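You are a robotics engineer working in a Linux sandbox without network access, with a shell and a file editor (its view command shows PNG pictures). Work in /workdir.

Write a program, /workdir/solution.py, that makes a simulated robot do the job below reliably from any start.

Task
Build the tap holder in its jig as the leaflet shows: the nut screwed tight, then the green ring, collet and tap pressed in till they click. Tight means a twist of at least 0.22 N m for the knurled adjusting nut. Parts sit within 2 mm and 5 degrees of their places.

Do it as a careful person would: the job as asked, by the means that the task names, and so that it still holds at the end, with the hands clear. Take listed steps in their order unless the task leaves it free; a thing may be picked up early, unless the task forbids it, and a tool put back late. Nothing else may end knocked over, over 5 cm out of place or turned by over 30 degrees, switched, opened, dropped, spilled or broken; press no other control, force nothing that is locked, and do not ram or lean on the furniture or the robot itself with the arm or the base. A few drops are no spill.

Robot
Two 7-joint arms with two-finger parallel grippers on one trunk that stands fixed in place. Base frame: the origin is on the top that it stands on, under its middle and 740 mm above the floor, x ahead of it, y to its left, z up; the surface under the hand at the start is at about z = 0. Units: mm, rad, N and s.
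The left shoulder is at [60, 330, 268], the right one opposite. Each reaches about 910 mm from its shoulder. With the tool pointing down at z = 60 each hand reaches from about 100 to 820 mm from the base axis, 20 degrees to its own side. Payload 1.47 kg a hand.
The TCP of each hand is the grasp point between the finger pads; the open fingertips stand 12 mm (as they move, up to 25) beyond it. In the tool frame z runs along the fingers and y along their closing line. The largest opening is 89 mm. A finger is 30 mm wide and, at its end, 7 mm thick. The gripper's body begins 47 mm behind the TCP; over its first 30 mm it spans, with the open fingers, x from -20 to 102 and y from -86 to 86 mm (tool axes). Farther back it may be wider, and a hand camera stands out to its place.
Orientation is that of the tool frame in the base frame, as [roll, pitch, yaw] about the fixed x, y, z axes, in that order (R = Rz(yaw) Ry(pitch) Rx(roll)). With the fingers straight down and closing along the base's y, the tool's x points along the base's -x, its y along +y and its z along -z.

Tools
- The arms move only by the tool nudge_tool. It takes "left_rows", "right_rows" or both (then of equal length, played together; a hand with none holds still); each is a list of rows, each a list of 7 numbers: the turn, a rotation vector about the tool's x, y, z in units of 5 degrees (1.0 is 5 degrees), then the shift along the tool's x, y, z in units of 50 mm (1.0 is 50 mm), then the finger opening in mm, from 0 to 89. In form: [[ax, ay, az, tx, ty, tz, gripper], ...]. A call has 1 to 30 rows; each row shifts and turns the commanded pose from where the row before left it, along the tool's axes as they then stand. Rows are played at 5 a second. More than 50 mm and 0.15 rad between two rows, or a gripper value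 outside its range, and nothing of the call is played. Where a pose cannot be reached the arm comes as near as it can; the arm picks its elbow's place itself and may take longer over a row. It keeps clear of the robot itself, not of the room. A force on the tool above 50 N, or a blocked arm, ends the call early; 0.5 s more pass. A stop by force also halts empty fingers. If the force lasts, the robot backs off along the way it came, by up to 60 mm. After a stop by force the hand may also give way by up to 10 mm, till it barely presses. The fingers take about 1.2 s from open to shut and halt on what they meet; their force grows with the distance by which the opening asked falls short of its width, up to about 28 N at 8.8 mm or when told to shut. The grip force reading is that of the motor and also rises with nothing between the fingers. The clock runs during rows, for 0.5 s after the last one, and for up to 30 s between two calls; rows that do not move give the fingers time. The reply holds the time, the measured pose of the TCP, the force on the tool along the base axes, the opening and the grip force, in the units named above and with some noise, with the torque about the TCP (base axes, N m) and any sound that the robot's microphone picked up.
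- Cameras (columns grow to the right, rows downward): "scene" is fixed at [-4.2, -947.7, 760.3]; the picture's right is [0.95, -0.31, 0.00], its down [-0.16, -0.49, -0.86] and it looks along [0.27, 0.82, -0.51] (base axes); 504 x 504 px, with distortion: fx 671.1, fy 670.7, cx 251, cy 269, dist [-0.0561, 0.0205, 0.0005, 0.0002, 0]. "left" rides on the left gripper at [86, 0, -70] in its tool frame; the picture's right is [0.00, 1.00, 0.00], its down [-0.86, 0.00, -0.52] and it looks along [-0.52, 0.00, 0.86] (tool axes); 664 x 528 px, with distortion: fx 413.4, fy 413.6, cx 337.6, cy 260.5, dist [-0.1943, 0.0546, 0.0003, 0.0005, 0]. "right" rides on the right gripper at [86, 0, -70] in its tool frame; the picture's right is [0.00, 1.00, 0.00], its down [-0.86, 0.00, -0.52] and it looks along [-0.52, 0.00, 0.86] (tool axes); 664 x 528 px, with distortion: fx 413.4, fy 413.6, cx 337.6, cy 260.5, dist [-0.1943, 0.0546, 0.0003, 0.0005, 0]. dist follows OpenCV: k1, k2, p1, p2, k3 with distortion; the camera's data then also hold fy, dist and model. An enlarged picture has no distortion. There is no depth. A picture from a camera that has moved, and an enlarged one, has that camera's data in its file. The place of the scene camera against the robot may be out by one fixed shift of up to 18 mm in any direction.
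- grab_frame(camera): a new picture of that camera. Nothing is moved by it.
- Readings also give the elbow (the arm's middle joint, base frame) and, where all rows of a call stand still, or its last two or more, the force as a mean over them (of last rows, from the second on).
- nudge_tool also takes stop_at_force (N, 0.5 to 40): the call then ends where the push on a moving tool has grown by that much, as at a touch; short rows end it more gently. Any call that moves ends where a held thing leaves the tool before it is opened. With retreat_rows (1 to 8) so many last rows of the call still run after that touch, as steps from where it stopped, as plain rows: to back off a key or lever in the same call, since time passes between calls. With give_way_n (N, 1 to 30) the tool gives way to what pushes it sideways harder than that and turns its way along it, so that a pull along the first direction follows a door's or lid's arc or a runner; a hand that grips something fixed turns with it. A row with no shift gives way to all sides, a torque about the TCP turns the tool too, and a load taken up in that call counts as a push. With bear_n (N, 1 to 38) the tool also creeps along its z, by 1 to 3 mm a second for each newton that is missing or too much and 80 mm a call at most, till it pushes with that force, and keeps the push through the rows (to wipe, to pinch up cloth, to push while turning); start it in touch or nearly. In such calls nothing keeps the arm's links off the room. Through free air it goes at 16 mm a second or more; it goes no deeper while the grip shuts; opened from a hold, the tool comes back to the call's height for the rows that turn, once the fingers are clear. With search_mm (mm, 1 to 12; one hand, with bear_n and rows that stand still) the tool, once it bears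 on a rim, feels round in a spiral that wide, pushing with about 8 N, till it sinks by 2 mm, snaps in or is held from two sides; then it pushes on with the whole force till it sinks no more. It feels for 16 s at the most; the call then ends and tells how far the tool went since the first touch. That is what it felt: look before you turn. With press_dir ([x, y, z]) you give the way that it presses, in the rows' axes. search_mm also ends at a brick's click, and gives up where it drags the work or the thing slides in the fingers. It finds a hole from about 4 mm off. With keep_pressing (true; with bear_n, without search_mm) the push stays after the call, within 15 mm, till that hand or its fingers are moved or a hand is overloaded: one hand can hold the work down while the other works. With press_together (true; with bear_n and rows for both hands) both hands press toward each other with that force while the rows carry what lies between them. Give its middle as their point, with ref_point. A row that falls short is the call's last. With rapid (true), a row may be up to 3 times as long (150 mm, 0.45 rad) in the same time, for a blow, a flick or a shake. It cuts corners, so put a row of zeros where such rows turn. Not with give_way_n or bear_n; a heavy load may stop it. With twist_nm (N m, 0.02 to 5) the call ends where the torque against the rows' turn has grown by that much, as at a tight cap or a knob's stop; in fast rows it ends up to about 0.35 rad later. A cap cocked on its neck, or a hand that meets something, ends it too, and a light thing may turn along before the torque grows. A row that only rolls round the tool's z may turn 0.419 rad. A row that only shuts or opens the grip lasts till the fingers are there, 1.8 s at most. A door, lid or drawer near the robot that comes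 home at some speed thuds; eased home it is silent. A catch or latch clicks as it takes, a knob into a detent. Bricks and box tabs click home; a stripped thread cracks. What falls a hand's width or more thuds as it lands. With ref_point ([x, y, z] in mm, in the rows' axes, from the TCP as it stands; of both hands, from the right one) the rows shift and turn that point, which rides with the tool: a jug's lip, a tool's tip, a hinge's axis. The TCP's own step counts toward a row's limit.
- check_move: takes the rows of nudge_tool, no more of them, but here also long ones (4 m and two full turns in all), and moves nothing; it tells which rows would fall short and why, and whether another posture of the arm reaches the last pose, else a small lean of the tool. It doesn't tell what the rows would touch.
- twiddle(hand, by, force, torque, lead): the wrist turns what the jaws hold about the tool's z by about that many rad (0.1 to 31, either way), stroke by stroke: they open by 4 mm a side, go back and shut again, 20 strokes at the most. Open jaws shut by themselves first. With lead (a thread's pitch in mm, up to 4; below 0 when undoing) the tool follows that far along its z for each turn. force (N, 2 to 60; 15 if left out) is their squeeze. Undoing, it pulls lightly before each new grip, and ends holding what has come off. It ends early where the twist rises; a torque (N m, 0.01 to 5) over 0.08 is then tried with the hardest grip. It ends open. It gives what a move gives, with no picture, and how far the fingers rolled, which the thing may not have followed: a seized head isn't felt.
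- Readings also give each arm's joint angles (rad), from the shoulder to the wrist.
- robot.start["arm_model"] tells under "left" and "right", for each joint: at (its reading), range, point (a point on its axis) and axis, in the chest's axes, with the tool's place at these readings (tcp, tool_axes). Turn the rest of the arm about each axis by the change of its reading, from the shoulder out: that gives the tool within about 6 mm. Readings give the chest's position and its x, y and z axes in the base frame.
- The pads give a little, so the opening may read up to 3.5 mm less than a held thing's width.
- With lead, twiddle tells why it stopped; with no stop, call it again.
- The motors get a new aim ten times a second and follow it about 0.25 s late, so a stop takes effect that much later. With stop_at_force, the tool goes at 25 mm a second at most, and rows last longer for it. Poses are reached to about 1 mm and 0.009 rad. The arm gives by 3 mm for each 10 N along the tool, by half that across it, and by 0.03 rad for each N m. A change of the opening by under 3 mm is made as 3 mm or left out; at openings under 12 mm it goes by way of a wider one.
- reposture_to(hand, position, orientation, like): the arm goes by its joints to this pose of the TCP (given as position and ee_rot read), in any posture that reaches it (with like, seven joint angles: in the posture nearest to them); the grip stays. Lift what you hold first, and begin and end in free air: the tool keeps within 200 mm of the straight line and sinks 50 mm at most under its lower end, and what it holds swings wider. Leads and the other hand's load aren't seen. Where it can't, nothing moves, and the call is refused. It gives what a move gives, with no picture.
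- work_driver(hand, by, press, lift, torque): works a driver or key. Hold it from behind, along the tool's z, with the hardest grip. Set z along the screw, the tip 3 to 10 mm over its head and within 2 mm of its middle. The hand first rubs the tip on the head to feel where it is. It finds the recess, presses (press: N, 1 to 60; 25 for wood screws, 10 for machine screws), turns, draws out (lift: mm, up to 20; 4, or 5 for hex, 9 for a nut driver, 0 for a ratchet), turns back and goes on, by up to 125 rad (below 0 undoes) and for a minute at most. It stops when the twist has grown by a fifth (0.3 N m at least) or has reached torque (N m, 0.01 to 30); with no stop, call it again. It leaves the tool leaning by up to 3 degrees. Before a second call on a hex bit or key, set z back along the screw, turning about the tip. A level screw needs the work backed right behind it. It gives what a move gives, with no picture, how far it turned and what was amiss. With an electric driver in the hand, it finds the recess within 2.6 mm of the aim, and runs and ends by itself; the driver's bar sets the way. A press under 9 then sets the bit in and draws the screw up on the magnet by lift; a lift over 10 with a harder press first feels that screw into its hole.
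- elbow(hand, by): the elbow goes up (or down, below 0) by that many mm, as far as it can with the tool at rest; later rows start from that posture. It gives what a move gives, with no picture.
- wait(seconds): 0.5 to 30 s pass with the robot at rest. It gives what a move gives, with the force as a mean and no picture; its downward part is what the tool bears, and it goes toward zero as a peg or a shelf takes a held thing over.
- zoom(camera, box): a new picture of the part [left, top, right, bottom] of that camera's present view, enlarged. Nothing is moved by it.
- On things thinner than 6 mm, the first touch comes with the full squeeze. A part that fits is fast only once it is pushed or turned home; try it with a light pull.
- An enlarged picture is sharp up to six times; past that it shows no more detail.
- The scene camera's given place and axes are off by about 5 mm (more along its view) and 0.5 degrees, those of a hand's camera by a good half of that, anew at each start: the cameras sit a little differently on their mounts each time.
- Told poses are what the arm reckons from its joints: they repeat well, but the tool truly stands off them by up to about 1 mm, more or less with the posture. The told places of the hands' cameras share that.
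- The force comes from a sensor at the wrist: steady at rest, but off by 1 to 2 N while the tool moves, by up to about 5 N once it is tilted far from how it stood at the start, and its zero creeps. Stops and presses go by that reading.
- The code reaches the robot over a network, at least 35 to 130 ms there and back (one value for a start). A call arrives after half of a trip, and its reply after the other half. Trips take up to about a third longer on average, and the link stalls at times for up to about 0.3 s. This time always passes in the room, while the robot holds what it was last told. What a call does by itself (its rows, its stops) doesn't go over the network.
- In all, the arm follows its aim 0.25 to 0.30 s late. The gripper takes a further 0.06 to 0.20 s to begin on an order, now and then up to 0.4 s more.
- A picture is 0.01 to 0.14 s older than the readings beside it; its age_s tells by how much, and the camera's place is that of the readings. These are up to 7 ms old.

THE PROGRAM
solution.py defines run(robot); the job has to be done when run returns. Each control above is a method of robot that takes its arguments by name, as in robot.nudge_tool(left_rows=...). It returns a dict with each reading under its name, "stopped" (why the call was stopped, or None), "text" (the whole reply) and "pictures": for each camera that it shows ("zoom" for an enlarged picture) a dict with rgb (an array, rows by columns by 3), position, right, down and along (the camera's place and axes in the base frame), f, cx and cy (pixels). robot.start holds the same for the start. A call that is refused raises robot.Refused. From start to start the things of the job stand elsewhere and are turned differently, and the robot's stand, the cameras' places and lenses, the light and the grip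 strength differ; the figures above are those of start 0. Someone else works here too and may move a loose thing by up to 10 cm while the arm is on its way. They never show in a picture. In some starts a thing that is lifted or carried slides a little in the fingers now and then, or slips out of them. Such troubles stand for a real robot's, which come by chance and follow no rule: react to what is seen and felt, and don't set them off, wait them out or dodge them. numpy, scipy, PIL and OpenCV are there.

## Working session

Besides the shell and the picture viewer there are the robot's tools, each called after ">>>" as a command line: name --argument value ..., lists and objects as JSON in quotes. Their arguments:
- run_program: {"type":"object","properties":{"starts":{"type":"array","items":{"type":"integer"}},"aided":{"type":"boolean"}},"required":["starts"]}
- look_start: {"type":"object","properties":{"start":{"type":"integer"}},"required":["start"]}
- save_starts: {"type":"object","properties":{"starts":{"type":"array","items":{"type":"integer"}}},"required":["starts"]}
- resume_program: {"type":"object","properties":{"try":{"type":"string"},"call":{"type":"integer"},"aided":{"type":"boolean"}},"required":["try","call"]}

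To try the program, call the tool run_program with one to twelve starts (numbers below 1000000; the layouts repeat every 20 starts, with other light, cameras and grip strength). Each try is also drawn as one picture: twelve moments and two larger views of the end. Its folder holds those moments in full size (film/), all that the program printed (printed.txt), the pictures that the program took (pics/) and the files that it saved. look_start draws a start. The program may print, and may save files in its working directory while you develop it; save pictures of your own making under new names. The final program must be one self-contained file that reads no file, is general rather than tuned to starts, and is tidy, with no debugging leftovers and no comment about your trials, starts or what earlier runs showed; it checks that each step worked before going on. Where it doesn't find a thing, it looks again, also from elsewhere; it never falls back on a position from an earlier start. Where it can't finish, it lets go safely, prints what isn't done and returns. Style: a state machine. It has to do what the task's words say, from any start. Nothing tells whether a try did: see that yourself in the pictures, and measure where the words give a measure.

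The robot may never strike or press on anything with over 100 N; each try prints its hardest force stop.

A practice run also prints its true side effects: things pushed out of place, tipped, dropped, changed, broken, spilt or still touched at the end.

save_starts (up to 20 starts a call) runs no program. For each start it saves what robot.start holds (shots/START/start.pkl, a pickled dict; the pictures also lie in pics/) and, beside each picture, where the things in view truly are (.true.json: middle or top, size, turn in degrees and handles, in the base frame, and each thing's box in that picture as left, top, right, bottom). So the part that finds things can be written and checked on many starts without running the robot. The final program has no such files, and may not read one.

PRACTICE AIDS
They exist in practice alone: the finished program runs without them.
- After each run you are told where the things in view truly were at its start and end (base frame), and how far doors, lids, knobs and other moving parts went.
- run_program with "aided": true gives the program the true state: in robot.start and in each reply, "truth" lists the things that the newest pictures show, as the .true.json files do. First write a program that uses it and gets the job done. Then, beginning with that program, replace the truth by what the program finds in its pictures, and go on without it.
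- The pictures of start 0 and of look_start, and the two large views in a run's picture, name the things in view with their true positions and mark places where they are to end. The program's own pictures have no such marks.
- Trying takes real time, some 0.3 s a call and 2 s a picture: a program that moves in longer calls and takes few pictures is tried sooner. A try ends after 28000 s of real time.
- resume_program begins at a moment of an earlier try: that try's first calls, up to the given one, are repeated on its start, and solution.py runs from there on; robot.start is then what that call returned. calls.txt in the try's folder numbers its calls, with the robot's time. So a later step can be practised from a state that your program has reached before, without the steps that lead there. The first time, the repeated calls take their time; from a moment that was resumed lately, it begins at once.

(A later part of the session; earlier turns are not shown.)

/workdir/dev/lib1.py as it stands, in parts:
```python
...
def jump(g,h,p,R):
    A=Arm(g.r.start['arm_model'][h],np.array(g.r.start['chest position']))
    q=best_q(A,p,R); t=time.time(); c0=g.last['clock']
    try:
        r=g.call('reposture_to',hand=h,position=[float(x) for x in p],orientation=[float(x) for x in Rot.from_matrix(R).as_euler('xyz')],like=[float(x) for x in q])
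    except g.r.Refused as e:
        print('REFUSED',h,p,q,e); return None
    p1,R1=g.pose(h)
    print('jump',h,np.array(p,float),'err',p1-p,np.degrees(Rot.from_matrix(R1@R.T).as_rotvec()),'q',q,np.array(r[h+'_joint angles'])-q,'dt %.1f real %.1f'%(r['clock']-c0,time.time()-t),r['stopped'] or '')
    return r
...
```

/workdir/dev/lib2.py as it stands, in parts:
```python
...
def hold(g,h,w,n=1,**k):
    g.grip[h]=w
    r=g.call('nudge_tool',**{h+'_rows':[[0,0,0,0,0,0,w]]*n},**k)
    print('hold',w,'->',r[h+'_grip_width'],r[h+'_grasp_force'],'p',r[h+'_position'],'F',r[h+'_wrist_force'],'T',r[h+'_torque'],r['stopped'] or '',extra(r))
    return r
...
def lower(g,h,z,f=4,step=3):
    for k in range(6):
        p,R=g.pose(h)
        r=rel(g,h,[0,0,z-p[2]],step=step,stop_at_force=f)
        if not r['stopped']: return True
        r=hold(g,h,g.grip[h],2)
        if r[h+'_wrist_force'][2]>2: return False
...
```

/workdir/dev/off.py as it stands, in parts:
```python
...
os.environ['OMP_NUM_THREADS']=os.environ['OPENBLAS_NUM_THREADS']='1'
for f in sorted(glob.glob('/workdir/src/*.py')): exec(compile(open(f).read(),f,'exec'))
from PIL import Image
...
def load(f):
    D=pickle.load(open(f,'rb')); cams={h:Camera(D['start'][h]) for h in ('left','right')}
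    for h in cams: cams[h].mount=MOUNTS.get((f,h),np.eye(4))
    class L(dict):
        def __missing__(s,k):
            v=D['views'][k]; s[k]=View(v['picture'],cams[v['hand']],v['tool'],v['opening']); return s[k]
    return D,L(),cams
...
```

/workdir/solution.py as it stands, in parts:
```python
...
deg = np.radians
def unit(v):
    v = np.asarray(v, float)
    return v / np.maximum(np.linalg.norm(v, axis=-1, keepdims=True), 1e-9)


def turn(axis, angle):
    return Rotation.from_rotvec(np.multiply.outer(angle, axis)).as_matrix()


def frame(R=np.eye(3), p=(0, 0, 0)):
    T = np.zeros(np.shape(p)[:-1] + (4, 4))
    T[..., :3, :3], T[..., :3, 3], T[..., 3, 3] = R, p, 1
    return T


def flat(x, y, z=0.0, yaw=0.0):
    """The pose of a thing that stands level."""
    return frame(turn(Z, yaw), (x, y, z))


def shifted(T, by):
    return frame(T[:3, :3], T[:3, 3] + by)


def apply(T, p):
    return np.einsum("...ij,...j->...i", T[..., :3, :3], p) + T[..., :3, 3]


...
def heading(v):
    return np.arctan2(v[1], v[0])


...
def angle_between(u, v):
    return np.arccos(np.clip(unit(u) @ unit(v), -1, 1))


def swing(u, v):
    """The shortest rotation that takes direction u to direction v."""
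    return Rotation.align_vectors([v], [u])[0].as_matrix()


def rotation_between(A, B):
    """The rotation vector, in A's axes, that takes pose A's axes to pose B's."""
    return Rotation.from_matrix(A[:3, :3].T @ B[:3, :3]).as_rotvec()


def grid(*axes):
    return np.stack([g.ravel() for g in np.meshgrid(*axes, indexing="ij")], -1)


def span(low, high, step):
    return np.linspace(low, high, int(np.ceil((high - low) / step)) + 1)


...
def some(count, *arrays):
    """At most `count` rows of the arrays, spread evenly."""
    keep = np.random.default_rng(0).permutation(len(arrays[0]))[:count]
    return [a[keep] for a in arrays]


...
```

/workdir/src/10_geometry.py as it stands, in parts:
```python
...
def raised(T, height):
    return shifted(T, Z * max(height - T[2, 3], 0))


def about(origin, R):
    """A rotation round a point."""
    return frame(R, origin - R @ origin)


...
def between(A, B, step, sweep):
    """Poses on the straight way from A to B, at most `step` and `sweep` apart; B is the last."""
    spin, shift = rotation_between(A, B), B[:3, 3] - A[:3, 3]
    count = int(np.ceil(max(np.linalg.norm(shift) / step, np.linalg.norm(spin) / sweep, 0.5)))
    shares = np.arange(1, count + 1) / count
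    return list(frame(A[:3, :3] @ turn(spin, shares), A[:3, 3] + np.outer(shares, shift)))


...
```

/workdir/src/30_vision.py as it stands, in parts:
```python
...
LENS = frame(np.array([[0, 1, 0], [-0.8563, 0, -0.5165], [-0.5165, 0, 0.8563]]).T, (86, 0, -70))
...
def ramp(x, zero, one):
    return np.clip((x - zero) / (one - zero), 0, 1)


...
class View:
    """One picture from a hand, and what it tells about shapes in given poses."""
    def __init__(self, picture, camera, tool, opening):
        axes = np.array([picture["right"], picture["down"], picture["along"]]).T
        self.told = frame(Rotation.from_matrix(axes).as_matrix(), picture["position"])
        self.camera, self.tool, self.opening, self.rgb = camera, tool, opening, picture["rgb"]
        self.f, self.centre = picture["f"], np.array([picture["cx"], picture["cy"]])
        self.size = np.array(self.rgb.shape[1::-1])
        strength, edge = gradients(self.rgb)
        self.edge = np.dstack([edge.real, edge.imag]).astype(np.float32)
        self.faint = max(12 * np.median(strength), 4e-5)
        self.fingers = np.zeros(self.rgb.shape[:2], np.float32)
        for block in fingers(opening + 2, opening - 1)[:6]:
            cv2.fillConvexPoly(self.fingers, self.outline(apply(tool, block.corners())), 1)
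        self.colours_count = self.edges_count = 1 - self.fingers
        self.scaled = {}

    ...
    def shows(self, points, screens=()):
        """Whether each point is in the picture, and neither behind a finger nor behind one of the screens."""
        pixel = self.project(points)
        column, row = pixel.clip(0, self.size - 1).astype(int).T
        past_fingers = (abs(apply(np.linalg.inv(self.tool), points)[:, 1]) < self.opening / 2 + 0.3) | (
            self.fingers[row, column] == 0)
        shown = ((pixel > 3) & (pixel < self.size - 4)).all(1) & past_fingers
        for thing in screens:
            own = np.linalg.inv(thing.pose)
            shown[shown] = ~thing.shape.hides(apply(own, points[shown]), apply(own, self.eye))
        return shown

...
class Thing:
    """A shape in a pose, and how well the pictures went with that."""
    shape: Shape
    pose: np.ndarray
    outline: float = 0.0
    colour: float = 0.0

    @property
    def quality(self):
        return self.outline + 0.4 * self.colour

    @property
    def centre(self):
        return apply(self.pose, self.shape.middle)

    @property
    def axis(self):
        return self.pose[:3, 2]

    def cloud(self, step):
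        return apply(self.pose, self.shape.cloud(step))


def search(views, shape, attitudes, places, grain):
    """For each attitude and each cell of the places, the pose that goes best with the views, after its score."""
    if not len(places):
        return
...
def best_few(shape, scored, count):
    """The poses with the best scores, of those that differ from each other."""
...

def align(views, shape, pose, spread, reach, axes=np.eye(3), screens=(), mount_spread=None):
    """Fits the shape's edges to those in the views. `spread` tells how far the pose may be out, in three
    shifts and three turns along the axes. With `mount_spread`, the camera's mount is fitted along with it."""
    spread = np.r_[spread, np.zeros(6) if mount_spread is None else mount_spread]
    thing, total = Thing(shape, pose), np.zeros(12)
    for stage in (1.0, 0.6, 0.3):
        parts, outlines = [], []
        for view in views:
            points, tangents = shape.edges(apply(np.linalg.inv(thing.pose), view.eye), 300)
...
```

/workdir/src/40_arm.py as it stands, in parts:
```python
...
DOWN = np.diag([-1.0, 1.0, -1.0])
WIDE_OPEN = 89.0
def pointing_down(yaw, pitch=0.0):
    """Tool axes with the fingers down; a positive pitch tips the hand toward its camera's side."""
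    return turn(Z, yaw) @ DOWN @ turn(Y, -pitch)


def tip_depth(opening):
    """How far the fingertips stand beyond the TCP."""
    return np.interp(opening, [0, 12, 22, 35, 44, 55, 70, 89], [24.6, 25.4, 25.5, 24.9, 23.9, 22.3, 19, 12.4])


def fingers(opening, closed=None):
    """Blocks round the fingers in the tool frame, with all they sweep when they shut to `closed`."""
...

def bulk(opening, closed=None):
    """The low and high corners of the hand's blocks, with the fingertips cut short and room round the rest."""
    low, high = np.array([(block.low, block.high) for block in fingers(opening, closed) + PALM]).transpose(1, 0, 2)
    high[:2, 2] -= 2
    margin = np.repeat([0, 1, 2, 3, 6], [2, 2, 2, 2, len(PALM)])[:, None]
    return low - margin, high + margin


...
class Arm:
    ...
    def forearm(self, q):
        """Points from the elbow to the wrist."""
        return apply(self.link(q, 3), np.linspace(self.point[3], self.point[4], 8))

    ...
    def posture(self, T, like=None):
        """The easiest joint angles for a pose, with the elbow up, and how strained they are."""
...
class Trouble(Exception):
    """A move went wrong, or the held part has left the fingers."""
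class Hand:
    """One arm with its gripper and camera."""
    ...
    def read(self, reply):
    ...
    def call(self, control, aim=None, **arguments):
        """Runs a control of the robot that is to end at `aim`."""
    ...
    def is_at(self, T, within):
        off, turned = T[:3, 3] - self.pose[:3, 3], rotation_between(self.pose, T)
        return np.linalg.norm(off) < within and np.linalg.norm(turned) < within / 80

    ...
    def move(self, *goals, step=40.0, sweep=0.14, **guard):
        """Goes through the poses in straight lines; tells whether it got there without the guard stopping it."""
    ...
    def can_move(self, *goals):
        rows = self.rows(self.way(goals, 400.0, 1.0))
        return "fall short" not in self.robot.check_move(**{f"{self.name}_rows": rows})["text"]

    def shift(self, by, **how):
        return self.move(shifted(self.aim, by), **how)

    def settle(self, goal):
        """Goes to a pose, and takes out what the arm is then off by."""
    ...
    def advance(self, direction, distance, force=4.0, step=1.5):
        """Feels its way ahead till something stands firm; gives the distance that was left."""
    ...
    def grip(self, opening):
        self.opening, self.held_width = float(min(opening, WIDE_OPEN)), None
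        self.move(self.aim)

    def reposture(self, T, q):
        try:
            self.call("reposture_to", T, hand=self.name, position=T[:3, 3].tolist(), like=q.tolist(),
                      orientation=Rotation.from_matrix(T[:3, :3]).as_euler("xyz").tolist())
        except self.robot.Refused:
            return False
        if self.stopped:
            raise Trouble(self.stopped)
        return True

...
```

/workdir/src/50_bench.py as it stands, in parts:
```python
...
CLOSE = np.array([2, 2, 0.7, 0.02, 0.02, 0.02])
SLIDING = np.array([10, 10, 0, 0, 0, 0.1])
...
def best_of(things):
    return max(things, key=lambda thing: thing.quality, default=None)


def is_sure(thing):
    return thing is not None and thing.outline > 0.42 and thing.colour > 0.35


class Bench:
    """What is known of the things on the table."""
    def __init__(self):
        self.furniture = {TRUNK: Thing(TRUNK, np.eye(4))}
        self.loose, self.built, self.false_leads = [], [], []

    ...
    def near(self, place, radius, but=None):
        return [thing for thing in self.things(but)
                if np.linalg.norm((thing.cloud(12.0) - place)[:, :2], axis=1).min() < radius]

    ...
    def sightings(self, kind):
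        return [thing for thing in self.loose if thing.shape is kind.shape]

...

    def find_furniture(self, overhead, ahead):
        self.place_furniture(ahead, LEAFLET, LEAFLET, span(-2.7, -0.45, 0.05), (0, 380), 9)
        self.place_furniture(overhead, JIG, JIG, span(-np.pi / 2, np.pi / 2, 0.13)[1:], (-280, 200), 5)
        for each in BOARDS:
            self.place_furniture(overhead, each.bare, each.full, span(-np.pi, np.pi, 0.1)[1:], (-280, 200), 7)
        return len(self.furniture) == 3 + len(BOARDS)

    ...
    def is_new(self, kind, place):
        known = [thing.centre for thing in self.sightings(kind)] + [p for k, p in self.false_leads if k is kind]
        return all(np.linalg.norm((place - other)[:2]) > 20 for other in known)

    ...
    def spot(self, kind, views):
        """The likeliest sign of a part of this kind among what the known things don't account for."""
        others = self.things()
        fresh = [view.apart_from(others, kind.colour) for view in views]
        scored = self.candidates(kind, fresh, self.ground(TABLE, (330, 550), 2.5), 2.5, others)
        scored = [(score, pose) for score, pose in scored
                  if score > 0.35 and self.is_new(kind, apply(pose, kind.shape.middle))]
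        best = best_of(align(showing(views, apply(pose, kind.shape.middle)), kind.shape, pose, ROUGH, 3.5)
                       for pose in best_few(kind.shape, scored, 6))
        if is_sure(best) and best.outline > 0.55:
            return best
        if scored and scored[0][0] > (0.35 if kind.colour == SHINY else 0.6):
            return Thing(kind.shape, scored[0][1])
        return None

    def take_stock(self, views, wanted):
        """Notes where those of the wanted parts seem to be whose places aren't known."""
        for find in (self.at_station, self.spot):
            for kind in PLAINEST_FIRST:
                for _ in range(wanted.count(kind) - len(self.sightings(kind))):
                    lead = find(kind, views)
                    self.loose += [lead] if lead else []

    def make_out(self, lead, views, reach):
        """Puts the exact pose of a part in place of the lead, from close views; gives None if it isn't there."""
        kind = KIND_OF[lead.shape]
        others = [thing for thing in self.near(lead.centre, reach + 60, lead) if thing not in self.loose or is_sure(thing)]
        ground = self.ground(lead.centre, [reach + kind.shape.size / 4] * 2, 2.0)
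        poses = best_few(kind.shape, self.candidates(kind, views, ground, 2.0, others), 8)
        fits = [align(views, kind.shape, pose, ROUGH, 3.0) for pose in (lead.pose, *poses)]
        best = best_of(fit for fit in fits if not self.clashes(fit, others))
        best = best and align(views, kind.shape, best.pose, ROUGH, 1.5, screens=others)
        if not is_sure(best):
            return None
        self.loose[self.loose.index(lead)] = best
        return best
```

```bash
cd /workdir && python3 - <<'E'
s=open('src/50_bench.py').read()
s=s.replace('''        known = [thing.centre for thing in self.sightings(kind)] + [p for k, p in self.false_leads if k is kind]
        return all(np.linalg.norm((place - other)[:2]) > 20 for other in known)''','''        known = [thing.centre for thing in self.sightings(kind) + self.false_leads if thing.shape is kind.shape]
        return all(np.linalg.norm((place - other)[:2]) > 30 for other in known)''')
s=s.replace('''        scored = [(score, pose) for score, pose in scored
                  if score > 0.35 and self.is_new(kind, apply(pose, kind.shape.middle))]
''','''        scored = [(score - 0.12 * ramp(pose[0, 3], 520, 580), pose) for score, pose in scored
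                  if score > 0.35 and self.is_new(kind, apply(pose, kind.shape.middle))]
        score, pose = max(scored, key=lambda s: s[0], default=(0, None))
''').replace('''        if scored and scored[0][0] > (0.35 if kind.colour == SHINY else 0.6):
            return Thing(kind.shape, scored[0][1])
        return None
''','''        return Thing(kind.shape, pose) if score > (0.35 if kind.colour == SHINY else 0.6) else None
''')
open('src/50_bench.py','w').write(s)
E
cat > src/55_planner.py <<'E'


# ---------------------------------------------------------------- planning

YAWS = deg(np.arange(0, 360, 30))
STEEPEST = deg(62)


def aimed(target, distance, yaw, pitch):
    """The tool's pose at which its camera looks at the target from that far."""
    R = pointing_down(yaw, pitch)
    return frame(R, target - R @ apply(LENS, Z * distance))


def lowest(tool, low, high):
    """The height of the lowest corner of each block."""
    return tool[2, 3] + np.minimum(low * tool[2, :3], high * tool[2, :3]).sum(-1)


def lean_of(hold):
    """The angle between the fingers and the axis of the part in them."""
    return angle_between(hold[:3, 2], -Z)


def can_insert(kind, hold):
    return lean_of(hold) < deg(60 if kind is TAP else 18)


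def can_stand(kind, hold):
    """Whether the hand keeps clear of the table when it stands the part on it."""
    return lean_of(hold) < STEEPEST and lowest(np.linalg.inv(hold), *bulk(kind.width + 14, kind.width)).min() > 3


@cache
def holds(kind):
    """The ways to hold a part, each as a cost and the part's pose in the tool frame."""
    low, high = kind.grip
    line = np.outer(np.linspace(low, high, 15) - (low + high) / 2, Z)
    found = []
    for lean in deg([sign * a for a in (12, 25, 33, 39, 45, 55, 65, 77, 90, 103, 115) for sign in (1, -1)] + [0]):
        R = turn(Y, lean) @ DOWN
        for aside, depth in grid((0, 5, -5, 10, -10), np.arange(-12, 21, 1.0 if kind.is_ring else 2.0)):
            contact = line @ R.T + (aside, 0, -depth)
            inset = np.min([15 - abs(contact[:, 0]), -contact[:, 2], contact[:, 2] + 38], 0)
            cover = min(ramp(inset, 0, 3 if kind.is_ring else 6).mean() * max((high - low) / 22, 1), 1)
            if cover < 0.15:
                continue
            hold = frame(R, (aside, 0, tip_depth(kind.width) - depth) - R @ Z * (low + high) / 2)
            if can_insert(kind, hold):
                cost = abs(lean) * 4 + 0.3 * max(-lowest(np.linalg.inv(hold), *bulk(kind.width)).min() - 1, 0)
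            else:
                cost = 7 if can_stand(kind, hold) and kind is not TAP else 14
            found.append((cost + 8 * (1 - cover) + 0.04 * abs(aside) + 0.01 * depth, hold))
    return found


@dataclass
class Grasp:
    tool: np.ndarray
    hold: np.ndarray
    opening: float


class Planner:
    """Finds poses and ways for one hand that keep clear of the things on the bench."""

    def __init__(self, hand, bench):
        self.hand, self.bench = hand, bench

    @staticmethod
    def room(tool, blocks, cloud):
        """How far the blocks, which ride on the tool, stay from the table and the cloud."""
        low, high = blocks
        points = (cloud - tool[:3, 3]) @ tool[:3, :3]
        points = points[((points > low.min(0) - 25) & (points < high.max(0) + 25)).all(1)]
        gaps = np.maximum(low[:, None] - points, points - high[:, None]).max(2)
        return min(gaps.min(initial=25), lowest(tool, low, high).min())

    def forearm_is_clear(self, q):
        leaflet = self.bench.furniture.get(LEAFLET)
        points = self.hand.arm.forearm(q)
        return leaflet is None or np.linalg.norm(leaflet.cloud(30.0)[:, None] - points, axis=-1).min() > 70

    def strain(self, tool):
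        q, strain = self.hand.arm.posture(tool)
        return strain + 0.15 * abs(q - self.hand.q).max() if q is not None and self.forearm_is_clear(q) else np.inf

    def travel(self, goal):
        """Takes the empty hand up, over and down to a pose; tells whether there was a way."""
        hand, arm = self.hand, self.hand.arm
        cloud, blocks = self.bench.cloud(12.0), bulk(hand.opening)
        at_goal = arm.posture(goal)[0]
        for height in (200, 270, 340, 420) if LEAFLET in self.bench.furniture else (420,):
            start, end = raised(hand.aim, height), raised(goal, height)
            first, last = arm.posture(start, hand.q)[0], arm.posture(end, at_goal)[0]
            if last is None:
                return False
            way = np.linspace(hand.q if first is None else first, last, 24)
            if all(self.room(arm.tool(q), blocks, cloud) > 12 and self.forearm_is_clear(q) for q in way[1:-1]):
                if not hand.is_at(start, 3):
                    hand.move(start)
                if hand.reposture(end, last) and (hand.is_at(goal, 3) or hand.can_move(goal)):
                    return hand.is_at(goal, 1.5) or hand.move(goal)
        return False

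    def travel_to_any(self, options):
        """Takes the empty hand to one of the poses, each given after a cost, that it reaches with ease."""
        cloud, blocks = self.bench.cloud(12.0), bulk(self.hand.opening)
        rated = [(cost + self.strain(T), T) for cost, T in options if self.room(T, blocks, cloud) > 12]
        return any(self.travel(T) for cost, T in sorted(rated, key=lambda r: r[0])[:5] if cost < np.inf)

    def go_to_see(self, thing, distance, earlier):
        """Takes the camera to a slanting view of the thing, from another side than the earlier views."""
        options, probes = [], some(20, thing.cloud(8.0))[0]
        screens = self.bench.near(thing.centre, 150, thing)
        for yaw, pitch in grid(YAWS, deg([0, -12, 12])):
            T = aimed(thing.centre, distance, yaw, pitch)
            eye = apply(T, LENS[:3, 3])
            apart = min([angle_between(eye - thing.centre, view.eye - thing.centre) for view in earlier] + [1])
            hidden = sum(screen.hides(probes, eye).mean() for screen in screens)
            options.append((8 * max(0.62 - apart, 0) + 4 * hidden + 2 * abs(pitch), T))
        return self.travel_to_any(options)

    def carry(self, part, hold, options):
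        """Takes the held part up, over and down to one of the poses of the tool, each given after a cost."""
        hand, cloud = self.hand, self.bench.cloud(8.0)
        own = apply(hold, part.cloud(8.0))
        low, high = bulk(hand.width)
        blocks = np.vstack([low, own.min(0)]), np.vstack([high, own.max(0)])
        rated = [(cost + self.strain(T) + 0.5 * np.linalg.norm(rotation_between(hand.aim, T)), T)
                 for cost, T in options if self.room(T, blocks, cloud) > 6]
        for cost, goal in sorted(rated, key=lambda r: r[0]):
            for height in hand.aim[2, 3] + np.array([0, 40, 80, 130, 190]) if cost < np.inf else ():
                way = raised(hand.aim, height), raised(goal, height), goal
                if all(self.room(T, blocks, cloud) > 14 for T in between(*way[:2], 20, 0.2)):
                    if hand.can_move(*way):
                        return hand.move(*way, step=30.0)
                    break
        return False

    def grasp(self, part, at_most=np.inf):
        """The best way to take hold of a part as it lies."""
        kind, axis = KIND_OF[part.shape], part.axis
        axis = Z if axis[2] > np.cos(deg(4)) else -axis if kind.is_ring and axis[2] < 0 else axis
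        R = turn(Z, heading(axis)) @ turn(Y, angle_between(axis, Z))
        pose = frame(R, part.centre - axis * part.shape.middle[2])
        fine, coarse = self.bench.cloud(4.0, part), self.bench.cloud(12.0, part)
        own = part.shape.cloud(4.0)
        cloud = np.vstack([fine[np.linalg.norm(fine - part.centre, axis=1) < 55 + part.shape.size / 2],
                           coarse[np.linalg.norm(coarse - part.centre, axis=1) < 350],
                           apply(pose, own[np.hypot(*own.T[:2]) > kind.width / 2 + 2])])
        costs, poses = map(np.array, zip(*holds(kind)))
        tools = pose @ frame(turn(Z, deg(np.arange(0, 360, 10))), np.zeros((36, 3)))[:, None] @ np.linalg.inv(poses)
        tilts, rolls = np.arccos(np.clip(-tools[..., 2, 2], -1, 1)), abs(tools[..., 2, 1])
        costs = np.where(tilts < STEEPEST, costs + tilts ** 2 + 4 * rolls, np.inf)
        best, strains = None, {}
        for i, j in zip(*np.unravel_index(np.argsort(costs, None), costs.shape)):
            tool, cost = tools[i, j], costs[i, j]
            if cost >= at_most:
                break
            if lowest(tool, *bulk(kind.width + 7, kind.width)).min() < 2.5:
                continue
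            attitude = i, round(poses[j][0, 2], 3), poses[j][2, 2] > 0
            if attitude not in strains:
                strains[attitude] = 0.6 * self.strain(tool)
            for spare, extra in (16, 0), (7, 1.5):
                total = cost + strains[attitude] + extra
                if total < at_most:
                    low, high = bulk(kind.width + spare, kind.width)
                    if self.room(tool, (low, high), cloud) > 2.3:
                        sideways = self.room(tool, (low, high - 5 * Z), cloud)
                        total += 0.4 * max(7 - sideways, 0)
                        if total < at_most:
                            best, at_most = Grasp(tool, poses[j], kind.width + spare), total - 0.05
        return best

    def resting_places(self, kind, hold):
        """Poses of the tool, each after a cost, that put the held part on a free spot from which it is
        nearer to going in: standing if the hand can do that, else lying where it can be taken from its top."""
        hand, standing = self.hand, can_stand(kind, hold) and kind is not TAP
        lean = 0 if standing else max(lean_of(hold) - STEEPEST, 0) if kind.is_ring else deg(76 if kind is BODY else 90)
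        up = hold[:3, :3].T @ -Z
        R = turn(Y, lean) @ turn(Z, np.pi - heading(up)) if lean else np.eye(3)
        height = -((kind.shape.cloud(4.0) - kind.shape.middle) @ R[2]).min()
        spots = grid(span(230, 480, 25), hand.side * span(-40, 460, 25), [0])
        free = KDTree(self.bench.cloud(8.0) * (1, 1, 0)).query(spots)[0] - kind.shape.size / 2
        costs = np.linalg.norm(spots - (400, hand.side * 240, 0), axis=1) / 200 - np.minimum(free, 90) / 30
        options = []
        for _ in range(4):
            spot, cost = spots[costs.argmin()], costs.min()
            costs[np.linalg.norm(spots - spot, axis=1) < 70] = np.inf
            for yaw in YAWS:
                pose = frame(turn(Z, yaw) @ R, spot + Z * height) @ frame(p=-kind.shape.middle)
                tool = pose @ np.linalg.inv(hold)
                if lean and not kind.is_ring:
                    regrasp = frame(turn(Z, yaw) @ pointing_down(0, -deg(50)), spot + Z * 30)
                    if self.room(regrasp, bulk(kind.width + 16), self.bench.cloud(12.0)) > 5:
                        options.append((cost + self.strain(regrasp), tool))
                elif self.room(tool, bulk(kind.width + 14), self.bench.cloud(12.0)) > min(lowest(tool, *bulk(kind.width + 14)).min(), 8) - 0.1:
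                    options.append((cost, tool))
        return options
E
cat > src/60_job.py <<'E'


# ---------------------------------------------------------------- the job

class State(Enum):
    SURVEY = auto()
    CALIBRATE = auto()
    TAKE_STOCK = auto()
    FIND = auto()
    GRASP = auto()
    SET_DOWN = auto()
    INSERT = auto()
    KEY = auto()
    SCREW = auto()
    PRESS = auto()
    CHECK = auto()
    RECOVER = auto()
    FINISH = auto()
    END = auto()


@dataclass(frozen=True)
class Step:
    kind: Kind
    top: float      # the height of the part's top once it is home
    then: State     # what follows once it has gone in

    @property
    def seat(self):
        return self.top - self.kind.shape.height


LEAFLET_STEPS = [
    Step(BODY, 111.0, State.KEY), Step(FRICTION_DISC, 57.0, State.CHECK), Step(DRIVE_RING, 66.2, State.CHECK),
    Step(FRICTION_DISC, 70.2, State.CHECK), Step(PRESSURE_PLATE, 75.2, State.CHECK),
    Step(WAVE_SPRING, 80.2, State.CHECK), Step(WAVE_SPRING, 85.2, State.CHECK), Step(SLIP_WASHER, 88.2, State.CHECK),
    Step(NUT, 100.2, State.SCREW), Step(GREEN_RING, 111.0, State.PRESS), Step(COLLET, 123.0, State.PRESS),
    Step(TAP, 185.0, State.PRESS)]

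TRIES_PER_STEP = 16
HOVER = 55.0            # above the mouth, where the camera sees both it and the held part
BLOCK_TO_SLOT = deg(52.7)   # from where the body's dogs meet the outside of the jig's blocks
THREAD_PITCH = 1.5
TIGHT = 0.33            # N m


class Job:
    """The state machine: the method of each state does its work and gives the next state."""

    def __init__(self, robot):
        self.robot, self.bench = robot, Bench()
        self.hands = [Hand(robot, "left"), Hand(robot, "right")]
        self.hand, self.parked, self.calibrated = self.hands[0], [], []
        self.steps, self.tries, self.surveys = list(LEAFLET_STEPS), 0, 0
        self.overhead, self.ahead = [], []
        self.part = self.hold = self.axis = None
        self.swap_hands = False

    def run(self):
        state = State.SURVEY
        while state is not State.END:
            if state in (State.SURVEY, State.FIND, State.RECOVER):
                self.tries += 1
                state = state if self.tries <= TRIES_PER_STEP else State.FINISH
            try:
                state = getattr(self, state.name.lower())()
            except (Trouble, self.robot.Refused) as trouble:
                print(f"{state.name.lower()}: {trouble}")
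                state = State.END if state is State.FINISH else State.RECOVER

    @property
    def step(self):
        return self.steps[0]

    @property
    def kind(self):
        return self.steps[0].kind

    @property
    def planner(self):
        return Planner(self.hand, self.bench)

    # ---- looking

    def park(self, hand):
        if hand not in self.parked:
            aside = [(0, frame(pointing_down(yaw), (150, hand.side * 680, 400))) for yaw in np.pi + deg([0, 45, -45])]
            if not Planner(hand, self.bench).travel_to_any(aside):
                raise Trouble("no way to park the arm")
            self.parked.append(hand)

    def use(self, hand):
        """Takes one hand for the work, with its fingers open and the other one out of its way."""
        for other in self.hands:
            if other is not hand:
                self.park(other)
        self.hand, self.parked = hand, [other for other in self.parked if other is not hand]
        if hand.opening < WIDE_OPEN:
            hand.grip(WIDE_OPEN)

    def survey(self):
        """Pictures of the whole table, from other places each time."""
        yaw, x, ys = [(0, 340, (330, 100)), (np.pi, 460, (380, 130)), (0, 400, (420, 30))][self.surveys % 3]
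        self.surveys += 1
        self.overhead, self.ahead = [], []
        for hand in sorted(self.hands, key=lambda h: h is not self.hand):
            self.use(hand)
            for y in ys:
                target = np.array([x, hand.side * y, 0.0])
                options = [(4 * abs(a), aimed(target, 520, yaw + a, deg(-37))) for a in deg([0, 20, -20, 45, -45])]
                if self.planner.travel_to_any(options):
                    self.overhead.append(hand.look(target, 255))
            target = np.array([600, hand.side * ys[1], 130.0])
            if self.planner.travel_to_any([(abs(a), aimed(target, 520, a, deg(8))) for a in deg([0, 20, -20])]):
                self.ahead.append(hand.look())
        complete = self.overhead and self.ahead and self.bench.find_furniture(self.overhead, self.ahead)
        if JIG not in self.bench.furniture or not complete and self.surveys < 3:
            return State.SURVEY
        return State.CALIBRATE if len(self.calibrated) < len(self.hands) else State.TAKE_STOCK

    def calibrate(self):
        """Finds how each camera sits on its mount, from views of the empty jig."""
        for hand in sorted(self.hands, key=lambda h: h is not self.hand):
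            if hand in self.calibrated:
                continue
            self.use(hand)
            jig, views = self.bench.furniture[JIG], []
            for distance in (300, 230, 230, 260):
                if self.planner.go_to_see(jig, distance, views):
                    views.append(hand.look(jig.centre, 85))
            for reach in (12, 7, 3, 1.5):
                jig = align(views, JIG, jig.pose, SLIDING, reach, mount_spread=[4, 4, 4, 0.01, 0.01, 0.01])
            if len(views) < 3 or not is_sure(jig):
                hand.camera.mount = np.eye(4)
                return State.SURVEY
            self.bench.furniture[JIG] = jig
            self.calibrated.append(hand)
        self.bench.find_furniture(self.overhead, self.ahead)
        return State.TAKE_STOCK

    def take_stock(self):
        self.bench.loose = []
        self.bench.take_stock(self.overhead, [step.kind for step in self.steps])
        return State.FIND if self.bench.sightings(self.kind) else State.SURVEY

    def find(self):
        """Makes out the next part's pose from close by, and looks around if it isn't where it seemed to be."""
        bench, kind = self.bench, self.kind
        if not bench.sightings(kind):
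            return State.SURVEY
        lead = min(bench.sightings(kind), key=lambda thing: np.linalg.norm(thing.centre - self.hand.pose[:3, 3]))
        self.use(self.hands[(lead.centre[1] < 0) != self.swap_hands])
        views = []
        for _ in range(2):
            if self.planner.go_to_see(lead, 240, views):
                views.append(self.hand.look(lead.centre, 42 + kind.shape.size / 2))
        if not views:
            self.swap_hands = not self.swap_hands
            return State.FIND
        self.part = bench.make_out(lead, views, 30)
        if self.part:
            for other in [thing for thing in bench.near(self.part.centre, 45, self.part) if thing in bench.loose]:
                bench.make_out(other, views, 10)
            return State.GRASP
        print(f"the {kind.name} isn't where it seemed to be")
        bench.loose.remove(lead)
        bench.false_leads.append(lead)
        views = []
        for _ in range(2):
            if self.planner.go_to_see(lead, 380, views):
                views.append(self.hand.look(lead.centre, 180))
        for some_views in (views, self.overhead):
            bench.take_stock(some_views, [step.kind for step in self.steps if step.kind is kind])
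        return State.FIND

    # ---- handling

    def grasp(self):
        hand, kind, part = self.hand, self.kind, self.part
        grasp = self.planner.grasp(part)
        if grasp is None:
            self.swap_hands = not self.swap_hands
            return State.FIND
        ahead = grasp.tool[:3, 2]
        run_up = 40 + tip_depth(kind.width) - apply(grasp.hold, kind.shape.cloud(4.0))[:, 2].min()
        if not self.planner.travel(shifted(grasp.tool, -ahead * run_up)) or not hand.can_move(grasp.tool):
            self.swap_hands = not self.swap_hands
            return State.FIND
        hand.grip(grasp.opening)
        seen = align([hand.look(part.centre, 20 + kind.shape.size / 2)], kind.shape, part.pose, CLOSE, 3.0,
                     screens=self.bench.near(part.centre, 80, part))
        if not is_sure(seen) or np.linalg.norm(seen.centre - part.centre) > 3.5:
            print(f"the {kind.name} seems to have moved")
            return State.FIND
        goal = shifted(grasp.tool, seen.centre - part.centre)
        hand.settle(shifted(goal, -ahead * (run_up - 32)))
        short = hand.advance(ahead, run_up - 37, 6.0, 4.0)
        if short < 2:
            short = hand.advance(ahead, (goal - hand.pose)[:3, 3] @ ahead)
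        if 2 > short > 0.3 and hand.stopped:
            hand.shift(-0.5 * ahead)
        if short < 3:
            hand.grip(0)
        if short >= 3 or abs(hand.width - kind.width) > 3.5:
            print(f"the fingers missed the {kind.name}")
            hand.grip(grasp.opening)
            hand.shift(-ahead * run_up, step=15.0)
            return State.FIND
        self.hold = shifted(grasp.hold, (goal - hand.pose)[:3, 3] @ goal[:3, :3] * (1, 0, 1))
        hand.held_width = hand.width
        self.bench.loose.remove(part)
        self.bench.false_leads, self.swap_hands = [], False
        hand.move(shifted(hand.aim, Z * 12), shifted(hand.aim, Z * 24), shifted(hand.aim, Z * 55), step=16.0)
        return State.INSERT if can_insert(kind, self.hold) else State.SET_DOWN

    def measure_hold(self, view):
        """Finds how the part now lies in the fingers."""
        shape, tool = self.kind.shape, view.tool
        pose, axes = tool @ self.hold, tool[:3, :3]
        middle = apply(pose, Z * np.mean(self.kind.grip))
        attitudes = [shifted(about(middle, turn(axes[:, 1], a)) @ pose, -middle) for a in deg(np.arange(-48, 49, 4))]
        places = middle + grid(span(-15, 15, 1), [0], span(-15, 20, 1)) @ axes.T
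        spread = [2.5, 0.7, 2.5, 0.005, 0.1, 0.005]
        expected, *others = (align([view], shape, start, spread, 2.5, axes) for start in
                             (pose, *best_few(shape, search([view], shape, attitudes, places, 1.5), 4)))
        expected.outline += 0.05
        best = best_of([expected, *others])
        if best.outline > 0.35:
            self.hold = np.linalg.inv(tool) @ best.pose

    def let_go(self):
        """Opens the fingers and draws them clear."""
        hand, self.hold = self.hand, None
        hand.grip(self.kind.width + 14)
        back = shifted(hand.aim, -hand.aim[:3, 2] * 36)
        hand.move(back, shifted(back, Z * 10), step=12.0)

    def set_down(self):
        """Puts the held part on the table so that it can be taken in a better way."""
        hand, shape = self.hand, self.kind.shape
        self.measure_hold(hand.look(apply(hand.pose @ self.hold, shape.middle), 20 + shape.size / 2))
        places = self.planner.resting_places(self.kind, self.hold)
        if not self.planner.carry(shape, self.hold, [(cost, shifted(T, Z * 25)) for cost, T in places]):
            raise Trouble("no place to put the part down")
        self.measure_hold(hand.look(apply(hand.pose @ self.hold, shape.middle), 20 + shape.size / 2))
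        part = Thing(shape, hand.pose @ self.hold)
        if part.axis[2] > np.cos(deg(30)):
            hand.move(about(part.centre, swing(part.axis, Z)) @ hand.aim)
        gap = Thing(shape, hand.pose @ self.hold).cloud(4.0)[:, 2].min()
        if hand.advance(-Z, gap - 5, 5.0, 4.0) < 1:
            hand.advance(-Z, 9, 3.0, 1.0)
        self.bench.loose.append(Thing(shape, hand.pose @ self.hold))
        self.let_go()
        return State.FIND

    # ---- building

    def mouth(self):
        """What the next part goes on or into, and the height of its rim."""
        if not self.bench.built:
            return self.bench.furniture[JIG], 38.0
        if self.kind is TAP:
            return self.bench.built[-1], self.bench.built[-1].pose[2, 3] + COLLET.shape.height
        return Thing(SHAFT_END, self.bench.built[0].pose), LEAFLET_STEPS[0].top

    def holding(self, height, yaw=0.0):
        """The tool's pose that holds the part upright on the holder's axis, with its lower end at that height."""
        R = turn(Z, yaw) @ swing(self.hand.aim[:3, :3] @ self.hold[:3, 2], Z) @ self.hand.aim[:3, :3]
        return frame(R, self.axis + Z * height - R @ self.hold[:3, 3])

    def held_height(self):
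        return (self.hand.pose @ self.hold)[2, 3]

    def line_up(self):
        """Measures the held part and the mouth under it in one picture."""
        hand, (mouth, rim) = self.hand, self.mouth()
        part = Thing(self.kind.shape, hand.pose @ self.hold)
        eye = apply(hand.pose, LENS[:3, 3])
        top, bottom = apply(part.pose, Z * part.shape.height) - eye, self.axis + Z * rim - eye
        view = hand.look(eye + 150 * unit(unit(top) + unit(bottom)), 75 * angle_between(top, bottom) + 30)
        self.measure_hold(view)
        screens = [Thing(part.shape, hand.pose @ self.hold), *(t for t in self.bench.built[1:] if t is not mouth)]
        seen = align([view], mouth.shape, mouth.pose, [1.5, 1.5, 0.1, 0.002, 0.002, 0.002], 3.0, screens=screens)
        if seen.outline > 0.3:
            self.axis = seen.pose[:3, 3] * (1, 1, 0)

    def insert(self):
        hand, (mouth, rim) = self.hand, self.mouth()
        self.axis = mouth.pose[:3, 3] * (1, 1, 0)
        options = [self.holding(rim + HOVER, yaw) for yaw in YAWS]
        roll = 0.6 if self.step.then in (State.KEY, State.SCREW) else 0
        postures = [hand.arm.posture(T)[0] for T in options]
        options = [(roll * abs(q[6]), T) for q, T in zip(postures, options) if q is not None]
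        if not self.planner.carry(self.kind.shape, self.hold, options):
            return State.SET_DOWN
        for aside in (0, 0), (0, 0), (1, 0), (-1, 0), (0, 1), (0, -1):
            for _ in range(3):
                self.line_up()
                if not can_insert(self.kind, self.hold):
                    return State.SET_DOWN
                if hand.is_at(self.holding(rim + HOVER), 5):
                    break
                hand.move(self.holding(rim + HOVER), step=15.0)
            hand.sounds = ""
            hand.settle(shifted(self.holding(rim + 4), hand.aim[:3, :2] @ aside * 1.2))
            hand.advance(-Z, 11)
            if self.held_height() < rim - 5.5:
                if hand.advance(-Z, self.held_height() - self.step.seat - 12, step=3.0) < 1 or True:
                    hand.advance(-Z, self.held_height() - self.step.seat + 2)
                if self.kind is not BODY:
                    self.let_go()
                return self.step.then
            print(f"the {self.kind.name} didn't go in")
            hand.shift(Z * (rim + HOVER - self.held_height()), step=12.0)
        return State.SET_DOWN

    def spin(self, angle, **guard):
        """Turns the tool clockwise round the holder's axis; tells whether it got all the way."""
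        start = self.hand.aim
        goals = [about(self.axis, turn(Z, -a)) @ start for a in np.linspace(0, angle, 2 + int(abs(angle) / 0.115))[1:]]
        return self.hand.move(*goals, sweep=0.03 if guard else 0.12, **guard)

    def key(self):
        """Turns the body till the dogs under its flange sit in the jig's slots."""
        hand, seat = self.hand, self.step.seat
        way = -1 if hand.q[6] > 0 else 1

        def is_down():
            return self.held_height() < seat + 2.2

        def lower_after(angle):
            hand.shift(Z * (seat + 12 - self.held_height()), step=6.0)
            self.spin(angle)
            hand.advance(-Z, 14)

        for _ in range(3):
            if not is_down():
                lower_after(deg(60) * way)
                if is_down():
                    way = -way
        for _ in range(3):
            if not is_down():
                break
            hand.shift(Z * 1.0)
            if self.spin(deg(88) * way, twist_nm=0.12):
                break
            blocked = hand.pose
            if not self.spin(-deg(14) * way, twist_nm=0.12):
                hand.advance(-Z, 3)
                self.let_go()
                return State.CHECK
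            backed = abs(rotation_between(blocked, hand.aim)[2])
            for angle in BLOCK_TO_SLOT + backed - deg(1.5), deg(3), deg(-6), deg(9), deg(-12):
                lower_after(angle * way)
                if is_down():
                    break
        print("the body's dogs didn't find the slots")
        hand.shift(Z * (38 + HOVER - self.held_height()), step=12.0)
        return State.SET_DOWN if self.tries % 2 else State.INSERT

    def over_axis(self, height, opening):
        """The upright tool on the holder's axis, with its fingertips at that height."""
        aim = self.hand.aim
        return frame(swing(aim[:3, 2], -Z) @ aim[:3, :3], self.axis + Z * (height + tip_depth(opening)))

    def touch(self):
        """Feels for the top of the part from above; gives how much higher than home it is."""
        hand, top = self.hand, self.step.top
        opening = 26.0 if self.kind is GREEN_RING else 30.0 if self.kind.is_ring else 0.0
        above = max(top, LEAFLET_STEPS[0].top) + 14
        if hand.opening != opening:
            hand.move(raised(hand.aim, above + 26), self.over_axis(above, opening), step=20.0)
            hand.grip(opening)
            hand.settle(self.over_axis(above, opening))
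        tips = hand.pose[2, 3] - tip_depth(opening)
        if tips < top + 6 or hand.advance(-Z, tips - top - 5, step=3.5) < 1:
            hand.advance(-Z, hand.pose[2, 3] - tip_depth(opening) - top + 5, step=1.0)
        return hand.pose[2, 3] - tip_depth(opening) - top

    def draw_back(self):
        self.hand.move(raised(self.hand.aim, max(self.step.top, LEAFLET_STEPS[0].top) + 45), step=15.0)

    def not_home(self):
        """Leaves the part to be looked for at the holder."""
        self.draw_back()
        self.bench.loose.append(Thing(self.kind.shape, flat(*self.axis[:2], self.step.seat + 5)))
        return State.FIND

    def screw(self):
        hand = self.hand
        hand.settle(self.over_axis(self.step.seat + 8, self.kind.width))
        for _ in range(5):
            hand.call("twiddle", hand=hand.name, by=14, lead=THREAD_PITCH, torque=TIGHT)
            hand.opening = max(hand.width, self.kind.width + 8)
            if "torque asked for" in hand.stopped:
                return State.CHECK
        return self.not_home()

    def press(self):
        hand = self.hand
        if not -2.5 < self.touch() < 12:
            return self.not_home()
        for force in 15, 25, 33, 39, 39:
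            if "snap" in hand.sounds:
                return State.CHECK
            hand.shift(-Z * (force * 0.4 + 8), step=1.0, stop_at_force=force)
        return State.CHECK if "snap" in hand.sounds else self.not_home()

    def check(self):
        """Makes sure by its height that the part is home."""
        hand, step = self.hand, self.step
        if step.then is State.PRESS:
            hand.shift(Z * 5)
        off = self.touch()
        if off > 1.5 and step.then is State.CHECK:
            hand.advance(-Z, off + 3, 12.0)
            hand.shift(Z * 5)
            off = self.touch()
        if abs(off) > 2.2:
            print(f"the {step.kind.name} stands {off:.1f} mm from home")
            return self.not_home()
        self.draw_back()
        self.bench.built.append(Thing(step.kind.shape, flat(*self.axis[:2], step.seat)))
        print(f"the {step.kind.name} is home ({off:+.1f} mm)")
        self.steps, self.tries = self.steps[1:], 0
        return State.FIND if self.steps else State.FINISH

    def recover(self):
        """Gets the hand clear after a slip or a bump."""
        hand = self.hand
        if hand.held_width is not None:
            hand.shift(Z * 40, step=10.0)
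            return State.SET_DOWN
        if self.hold is None:
            hand.shift(Z * 50, step=10.0)
            return State.SURVEY if len(self.calibrated) < len(self.hands) else State.FIND
        x, y, z = apply(hand.pose @ self.hold, self.kind.shape.middle)
        self.let_go()
        at_holder = self.bench.built and np.linalg.norm((x, y) - self.bench.built[0].pose[:2, 3]) < 15
        if at_holder and self.step.then is State.CHECK:
            return State.CHECK
        self.bench.loose.append(Thing(self.kind.shape, flat(x, y, min(z, self.step.seat) if at_holder else 10)))
        return State.FIND

    def finish(self):
        """Lets go of what is still held, moves the hands away and tells what is left to do."""
        left = ", ".join(step.kind.name for step in self.steps)
        print(f"not fitted: {left}" if left else "the tap holder is built")
        if self.hand.held_width is not None:
            self.hand.advance(-Z, self.held_height() + 10, step=3.0)
            self.let_go()
        for hand in self.hands:
            self.park(hand)
        return State.END


def run(robot):
    Job(robot).run()
E
python3 - <<'E'
s=open('/workdir/src/30_vision.py').read()
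s=s.replace('''            own = np.linalg.inv(thing.pose)
            shown[shown] = ~thing.shape.hides(apply(own, points[shown]), apply(own, self.eye))
''','''            shown[shown] = ~thing.hides(points[shown], self.eye)
''').replace('''        return apply(self.pose, self.shape.cloud(step))
''','''        return apply(self.pose, self.shape.cloud(step))

    def hides(self, points, eye):
        own = np.linalg.inv(self.pose)
        return self.shape.hides(apply(own, points), apply(own, eye))
''')
open('/workdir/src/30_vision.py','w').write(s)
s=open('/workdir/src/40_arm.py').read()
s=s.replace("def bulk(","@cache\ndef bulk(")
open('/workdir/src/40_arm.py','w').write(s)
E
cat > dev/tail.py <<'E'


# ================= development only: logging and recording
import pickle, time, traceback
np.set_printoptions(precision=2, suppress=True, linewidth=200)
LOG = open('log.txt', 'w', buffering=1)
_print = print
def print(*a):
    _print('  !!', *a, file=LOG); _print(*a)
def log(*a):
    _print(*a, file=LOG)
REC = dict(views=[], fits=[])
CLOCK = [0.0]; TRUTH = {}
_look, _call, _align = Hand.look, Hand.call, align
def _short(T): return '%s r%s' % (T[:3, 3].round(1), np.degrees(Rotation.from_matrix(T[:3, :3] @ DOWN).as_euler('xyz')).round(1))
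def look(self, *a):
    v = _look(self, *a); v.n = len(REC['views'])
    REC['views'].append(dict(picture=dict(v.picture, rgb=cv2.imencode('.png', v.rgb)[1]), hand=self.name, tool=v.tool, opening=v.opening, state=JOB.now, truth=self.robot.last.get('truth'), mount=self.camera.mount))
    log('    look', v.n, self.name); return v
Hand.look = look
_vi = View.__init__
def vi(self, picture, *a):
    _vi(self, picture, *a); self.picture = picture
View.__init__ = vi
class Spy:
    def __init__(s, r): s.r = r; s.n = 0; s.last = {}; s.start = r.start; s.Refused = r.Refused
    def __getattr__(s, k):
        f = getattr(s.r, k)
        def g(**a):
            try: o = f(**a)
            except s.r.Refused as e:
                log('    REFUSED', k, str(e)[:150]); raise
            s.n += 1; s.last = o
            if k == 'check_move':
                if 'fall short' in o['text']: log('    check:', o['text'][:170])
            elif k != 'zoom':
                h = a.get('hand') or ('left' if 'left_rows' in a else 'right'); CLOCK[0] = o['clock']
                T = frame(Rotation.from_euler('xyz', o[h + '_ee_rot']).as_matrix(), o[h + '_position'])
                extra = {x: y for x, y in a.items() if not x.endswith('rows') and x not in ('hand', 'position', 'like', 'orientation')}
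                more = ' | '.join(l for l in o['text'].split('\n') if not l.startswith(('clock', 'left', 'right', 'chest', 'stopped')))
                log('    #%d %.0fs %s %s n%d' % (s.n, o['clock'], h[0], k[:5], len(a.get(h + '_rows', []))), _short(T), 'w%.1f' % o[h + '_grip_width'], 'F', np.array(o[h + '_wrist_force']).round(1), 'Tz', o[h + '_torque'][2], 'q7 %.1f' % o[h + '_joint angles'][6], extra or '', (o['stopped'] or '')[:60], more[:150])
            return o
        return g
def _wrap(cls, name, show):
    f = getattr(cls, name)
    def g(self, *a, **k):
        t = time.process_time(); r = f(self, *a, **k)
        log('   ', name, show(self, a, r), 't%.1f' % (time.process_time() - t)); return r
    setattr(cls, name, g)
def _th(t):
    if t is None: return 'None'
    n = KIND_OF[t.shape].name if t.shape in KIND_OF else 'size%d' % t.shape.size
    return '%s %s ax%s (%.2f %.2f)' % (n, t.centre.round(1), t.axis.round(2), t.outline, t.colour)
def _note(views, t):
    if t is not None: REC['fits'].append(([v.n for v in views], KIND_OF[t.shape].name if t.shape in KIND_OF else 'jig' if t.shape is JIG else 'shaft', t.pose, t.outline))
LASTFITS = []
def align(views, shape, pose, spread, reach, *a, **k):
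    t = _align(views, shape, pose, spread, reach, *a, **k); LASTFITS.append(t)
    if k.get('screens') is not None or 'mount_spread' in k:
        log('      fit', _th(t), 'moved', (t.centre - apply(pose, shape.middle)).round(2)); _note(views, t)
    return t
_wrap(Bench, 'make_out', lambda s, a, r: _th(r))
_wrap(Bench, 'spot', lambda s, a, r: a[0].name + ' ' + _th(r))
_wrap(Bench, 'take_stock', lambda s, a, r: '\n        '.join([''] + [_th(t) for t in s.loose]))
_wrap(Bench, 'find_furniture', lambda s, a, r: '\n        '.join([''] + [_th(t) + ' yaw %.1f' % np.degrees(heading(t.pose[:3, 0])) for t in s.furniture.values()]))
_wrap(Planner, 'grasp', lambda s, a, r: r and '%s lean %.0f hold %s open %.0f' % (_short(r.tool), np.degrees(lean_of(r.hold)), r.hold[:3, 3].round(1), r.opening))
_wrap(Planner, 'carry', lambda s, a, r: r)
_mh = Job.measure_hold
def mh(self, view):
    old = self.hold; LASTFITS.clear(); _mh(self, view); _note([view], Thing(self.kind.shape, view.tool @ self.hold))
    log('    hold', self.hold[:3, 3].round(2), self.hold[:3, 2].round(3), 'was', old[:3, 3].round(2), old[:3, 2].round(3), np.array([t.outline for t in LASTFITS]))
Job.measure_hold = mh
for _s in State:
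    if _s is not State.END:
        def _mk(f, nm):
            def g(self):
                self.now = nm + ' ' + (self.kind.name if self.steps else '')
                log('==', self.now, 'call', self.robot.n, 'clock %.0f' % CLOCK[0], 'tries', self.tries, 'real %.0f cpu %.0f' % (time.time() - T0, time.process_time()))
                REC.setdefault('marks', {})[self.robot.n] = _snapshot(self, nm)
                if STOP(self, nm): return State.END
                return f(self)
            return g
        setattr(Job, _s.name.lower(), _mk(getattr(Job, _s.name.lower()), _s.name))
SHAPES = [k.shape for k in PLAINEST_FIRST] + [JIG, LEAFLET, TRUNK] + [b.bare for b in BOARDS]
def _snapshot(j, nm):
    th = lambda t: (SHAPES.index(t.shape), t.pose, t.outline, t.colour)
    return dict(state=nm, steps=len(j.steps), hand=j.hands.index(j.hand), parked=[j.hands.index(h) for h in j.parked], hold=j.hold, axis=j.axis, part=j.bench.loose.index(j.part) if j.part in j.bench.loose else None,
                furniture=[th(t) for t in j.bench.furniture.values()], loose=[th(t) for t in j.bench.loose], built=[th(t) for t in j.bench.built],
                hands=[dict(aim=h.aim, opening=h.opening, held_width=h.held_width, sounds=h.sounds, mount=h.camera.mount) for h in j.hands])
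def STOP(job, state): return False
RESUME = None
T0 = time.time()
#OPTIONS
def run(robot):
    global JOB
    spy = Spy(robot); first = None
    if RESUME:
        R = pickle.loads(RESUME); spy.start = dict(robot.start, pictures=R['start']); spy.n = R['call']
    REC['start'] = {h: spy.start['pictures'][h] for h in ('left', 'right')}; REC['model'] = {k: v for k, v in spy.start.items() if k != 'pictures'}
    JOB = j = Job(spy)
    if RESUME:
        S = R['mark']; th = lambda t: Thing(SHAPES[t[0]], *t[1:])
        j.steps = LEAFLET_STEPS[-S['steps']:]; j.hand = j.hands[S['hand']]; j.parked = [j.hands[i] for i in S['parked']]; j.hold, j.axis = S['hold'], S['axis']; j.calibrated = list(j.hands); j.surveys = 1
        j.bench.furniture = {SHAPES[t[0]]: th(t) for t in S['furniture']}; j.bench.loose = list(map(th, S['loose'])); j.bench.built = list(map(th, S['built']))
        j.part = None if S['part'] is None else j.bench.loose[S['part']]
        for h, d in zip(j.hands, S['hands']): h.camera.mount = d.pop('mount'); h.__dict__.update(d)
        real = Job.survey; done = []
        def once(self):
            if done: return real(self)
            done.append(1); return State[S['state']]
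        Job.survey = once
    try: j.run()
    except Exception:
        log(traceback.format_exc()); _print(traceback.format_exc()[-600:])
    REC['mounts'] = {h.name: h.camera.mount for h in j.hands}; log('mounts', [(h.camera.mount[:3, 3], np.degrees(rotation_between(np.eye(4), h.camera.mount))) for h in j.hands])
    pickle.dump(REC, open('rec.pkl', 'wb'))
E
cat > dev/build.py <<'E'
"""build.py [final] [stop=expr] [resume=rundir:call]"""
import glob,sys,pickle
src=''.join(open(f).read() for f in sorted(glob.glob('/workdir/src/*.py')))
A=dict(a.split('=',1) if '=' in a else (a,1) for a in sys.argv[1:])
if 'final' not in A:
    opt=''
    if 'stop' in A: opt+='def STOP(job, state): return %s\n'%A['stop']
    if 'resume' in A:
        d,c=A['resume'].split(':'); R=pickle.load(open(glob.glob('/workdir/runs/%s*/rec.pkl'%d)[0],'rb'))
        st={h:dict(p,rgb=p['rgb']) for h,p in R['start'].items()}
        pickle.dump(dict(start=st,call=int(c),mark=R['marks'][int(c)]),open('/workdir/dev/resume.pkl','wb'))
        import zlib,base64
        opt+='import zlib,base64\nRESUME=zlib.decompress(base64.b64decode(%r))\n'%base64.b64encode(zlib.compress(open('/workdir/dev/resume.pkl','rb').read()))
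    if 'extra' in A: opt+=open(A['extra']).read()
    src+=open('/workdir/dev/tail.py').read().replace('#OPTIONS',opt)
open('/workdir/solution.py','w').write(src); compile(src,'s','exec'); print(len(src.split('\n')),'lines')
E
python3 dev/build.py; python3 -m pyflakes solution.py 2>&1 | head
```

```text
1780 lines
python3.13: No module named pyflakes
```

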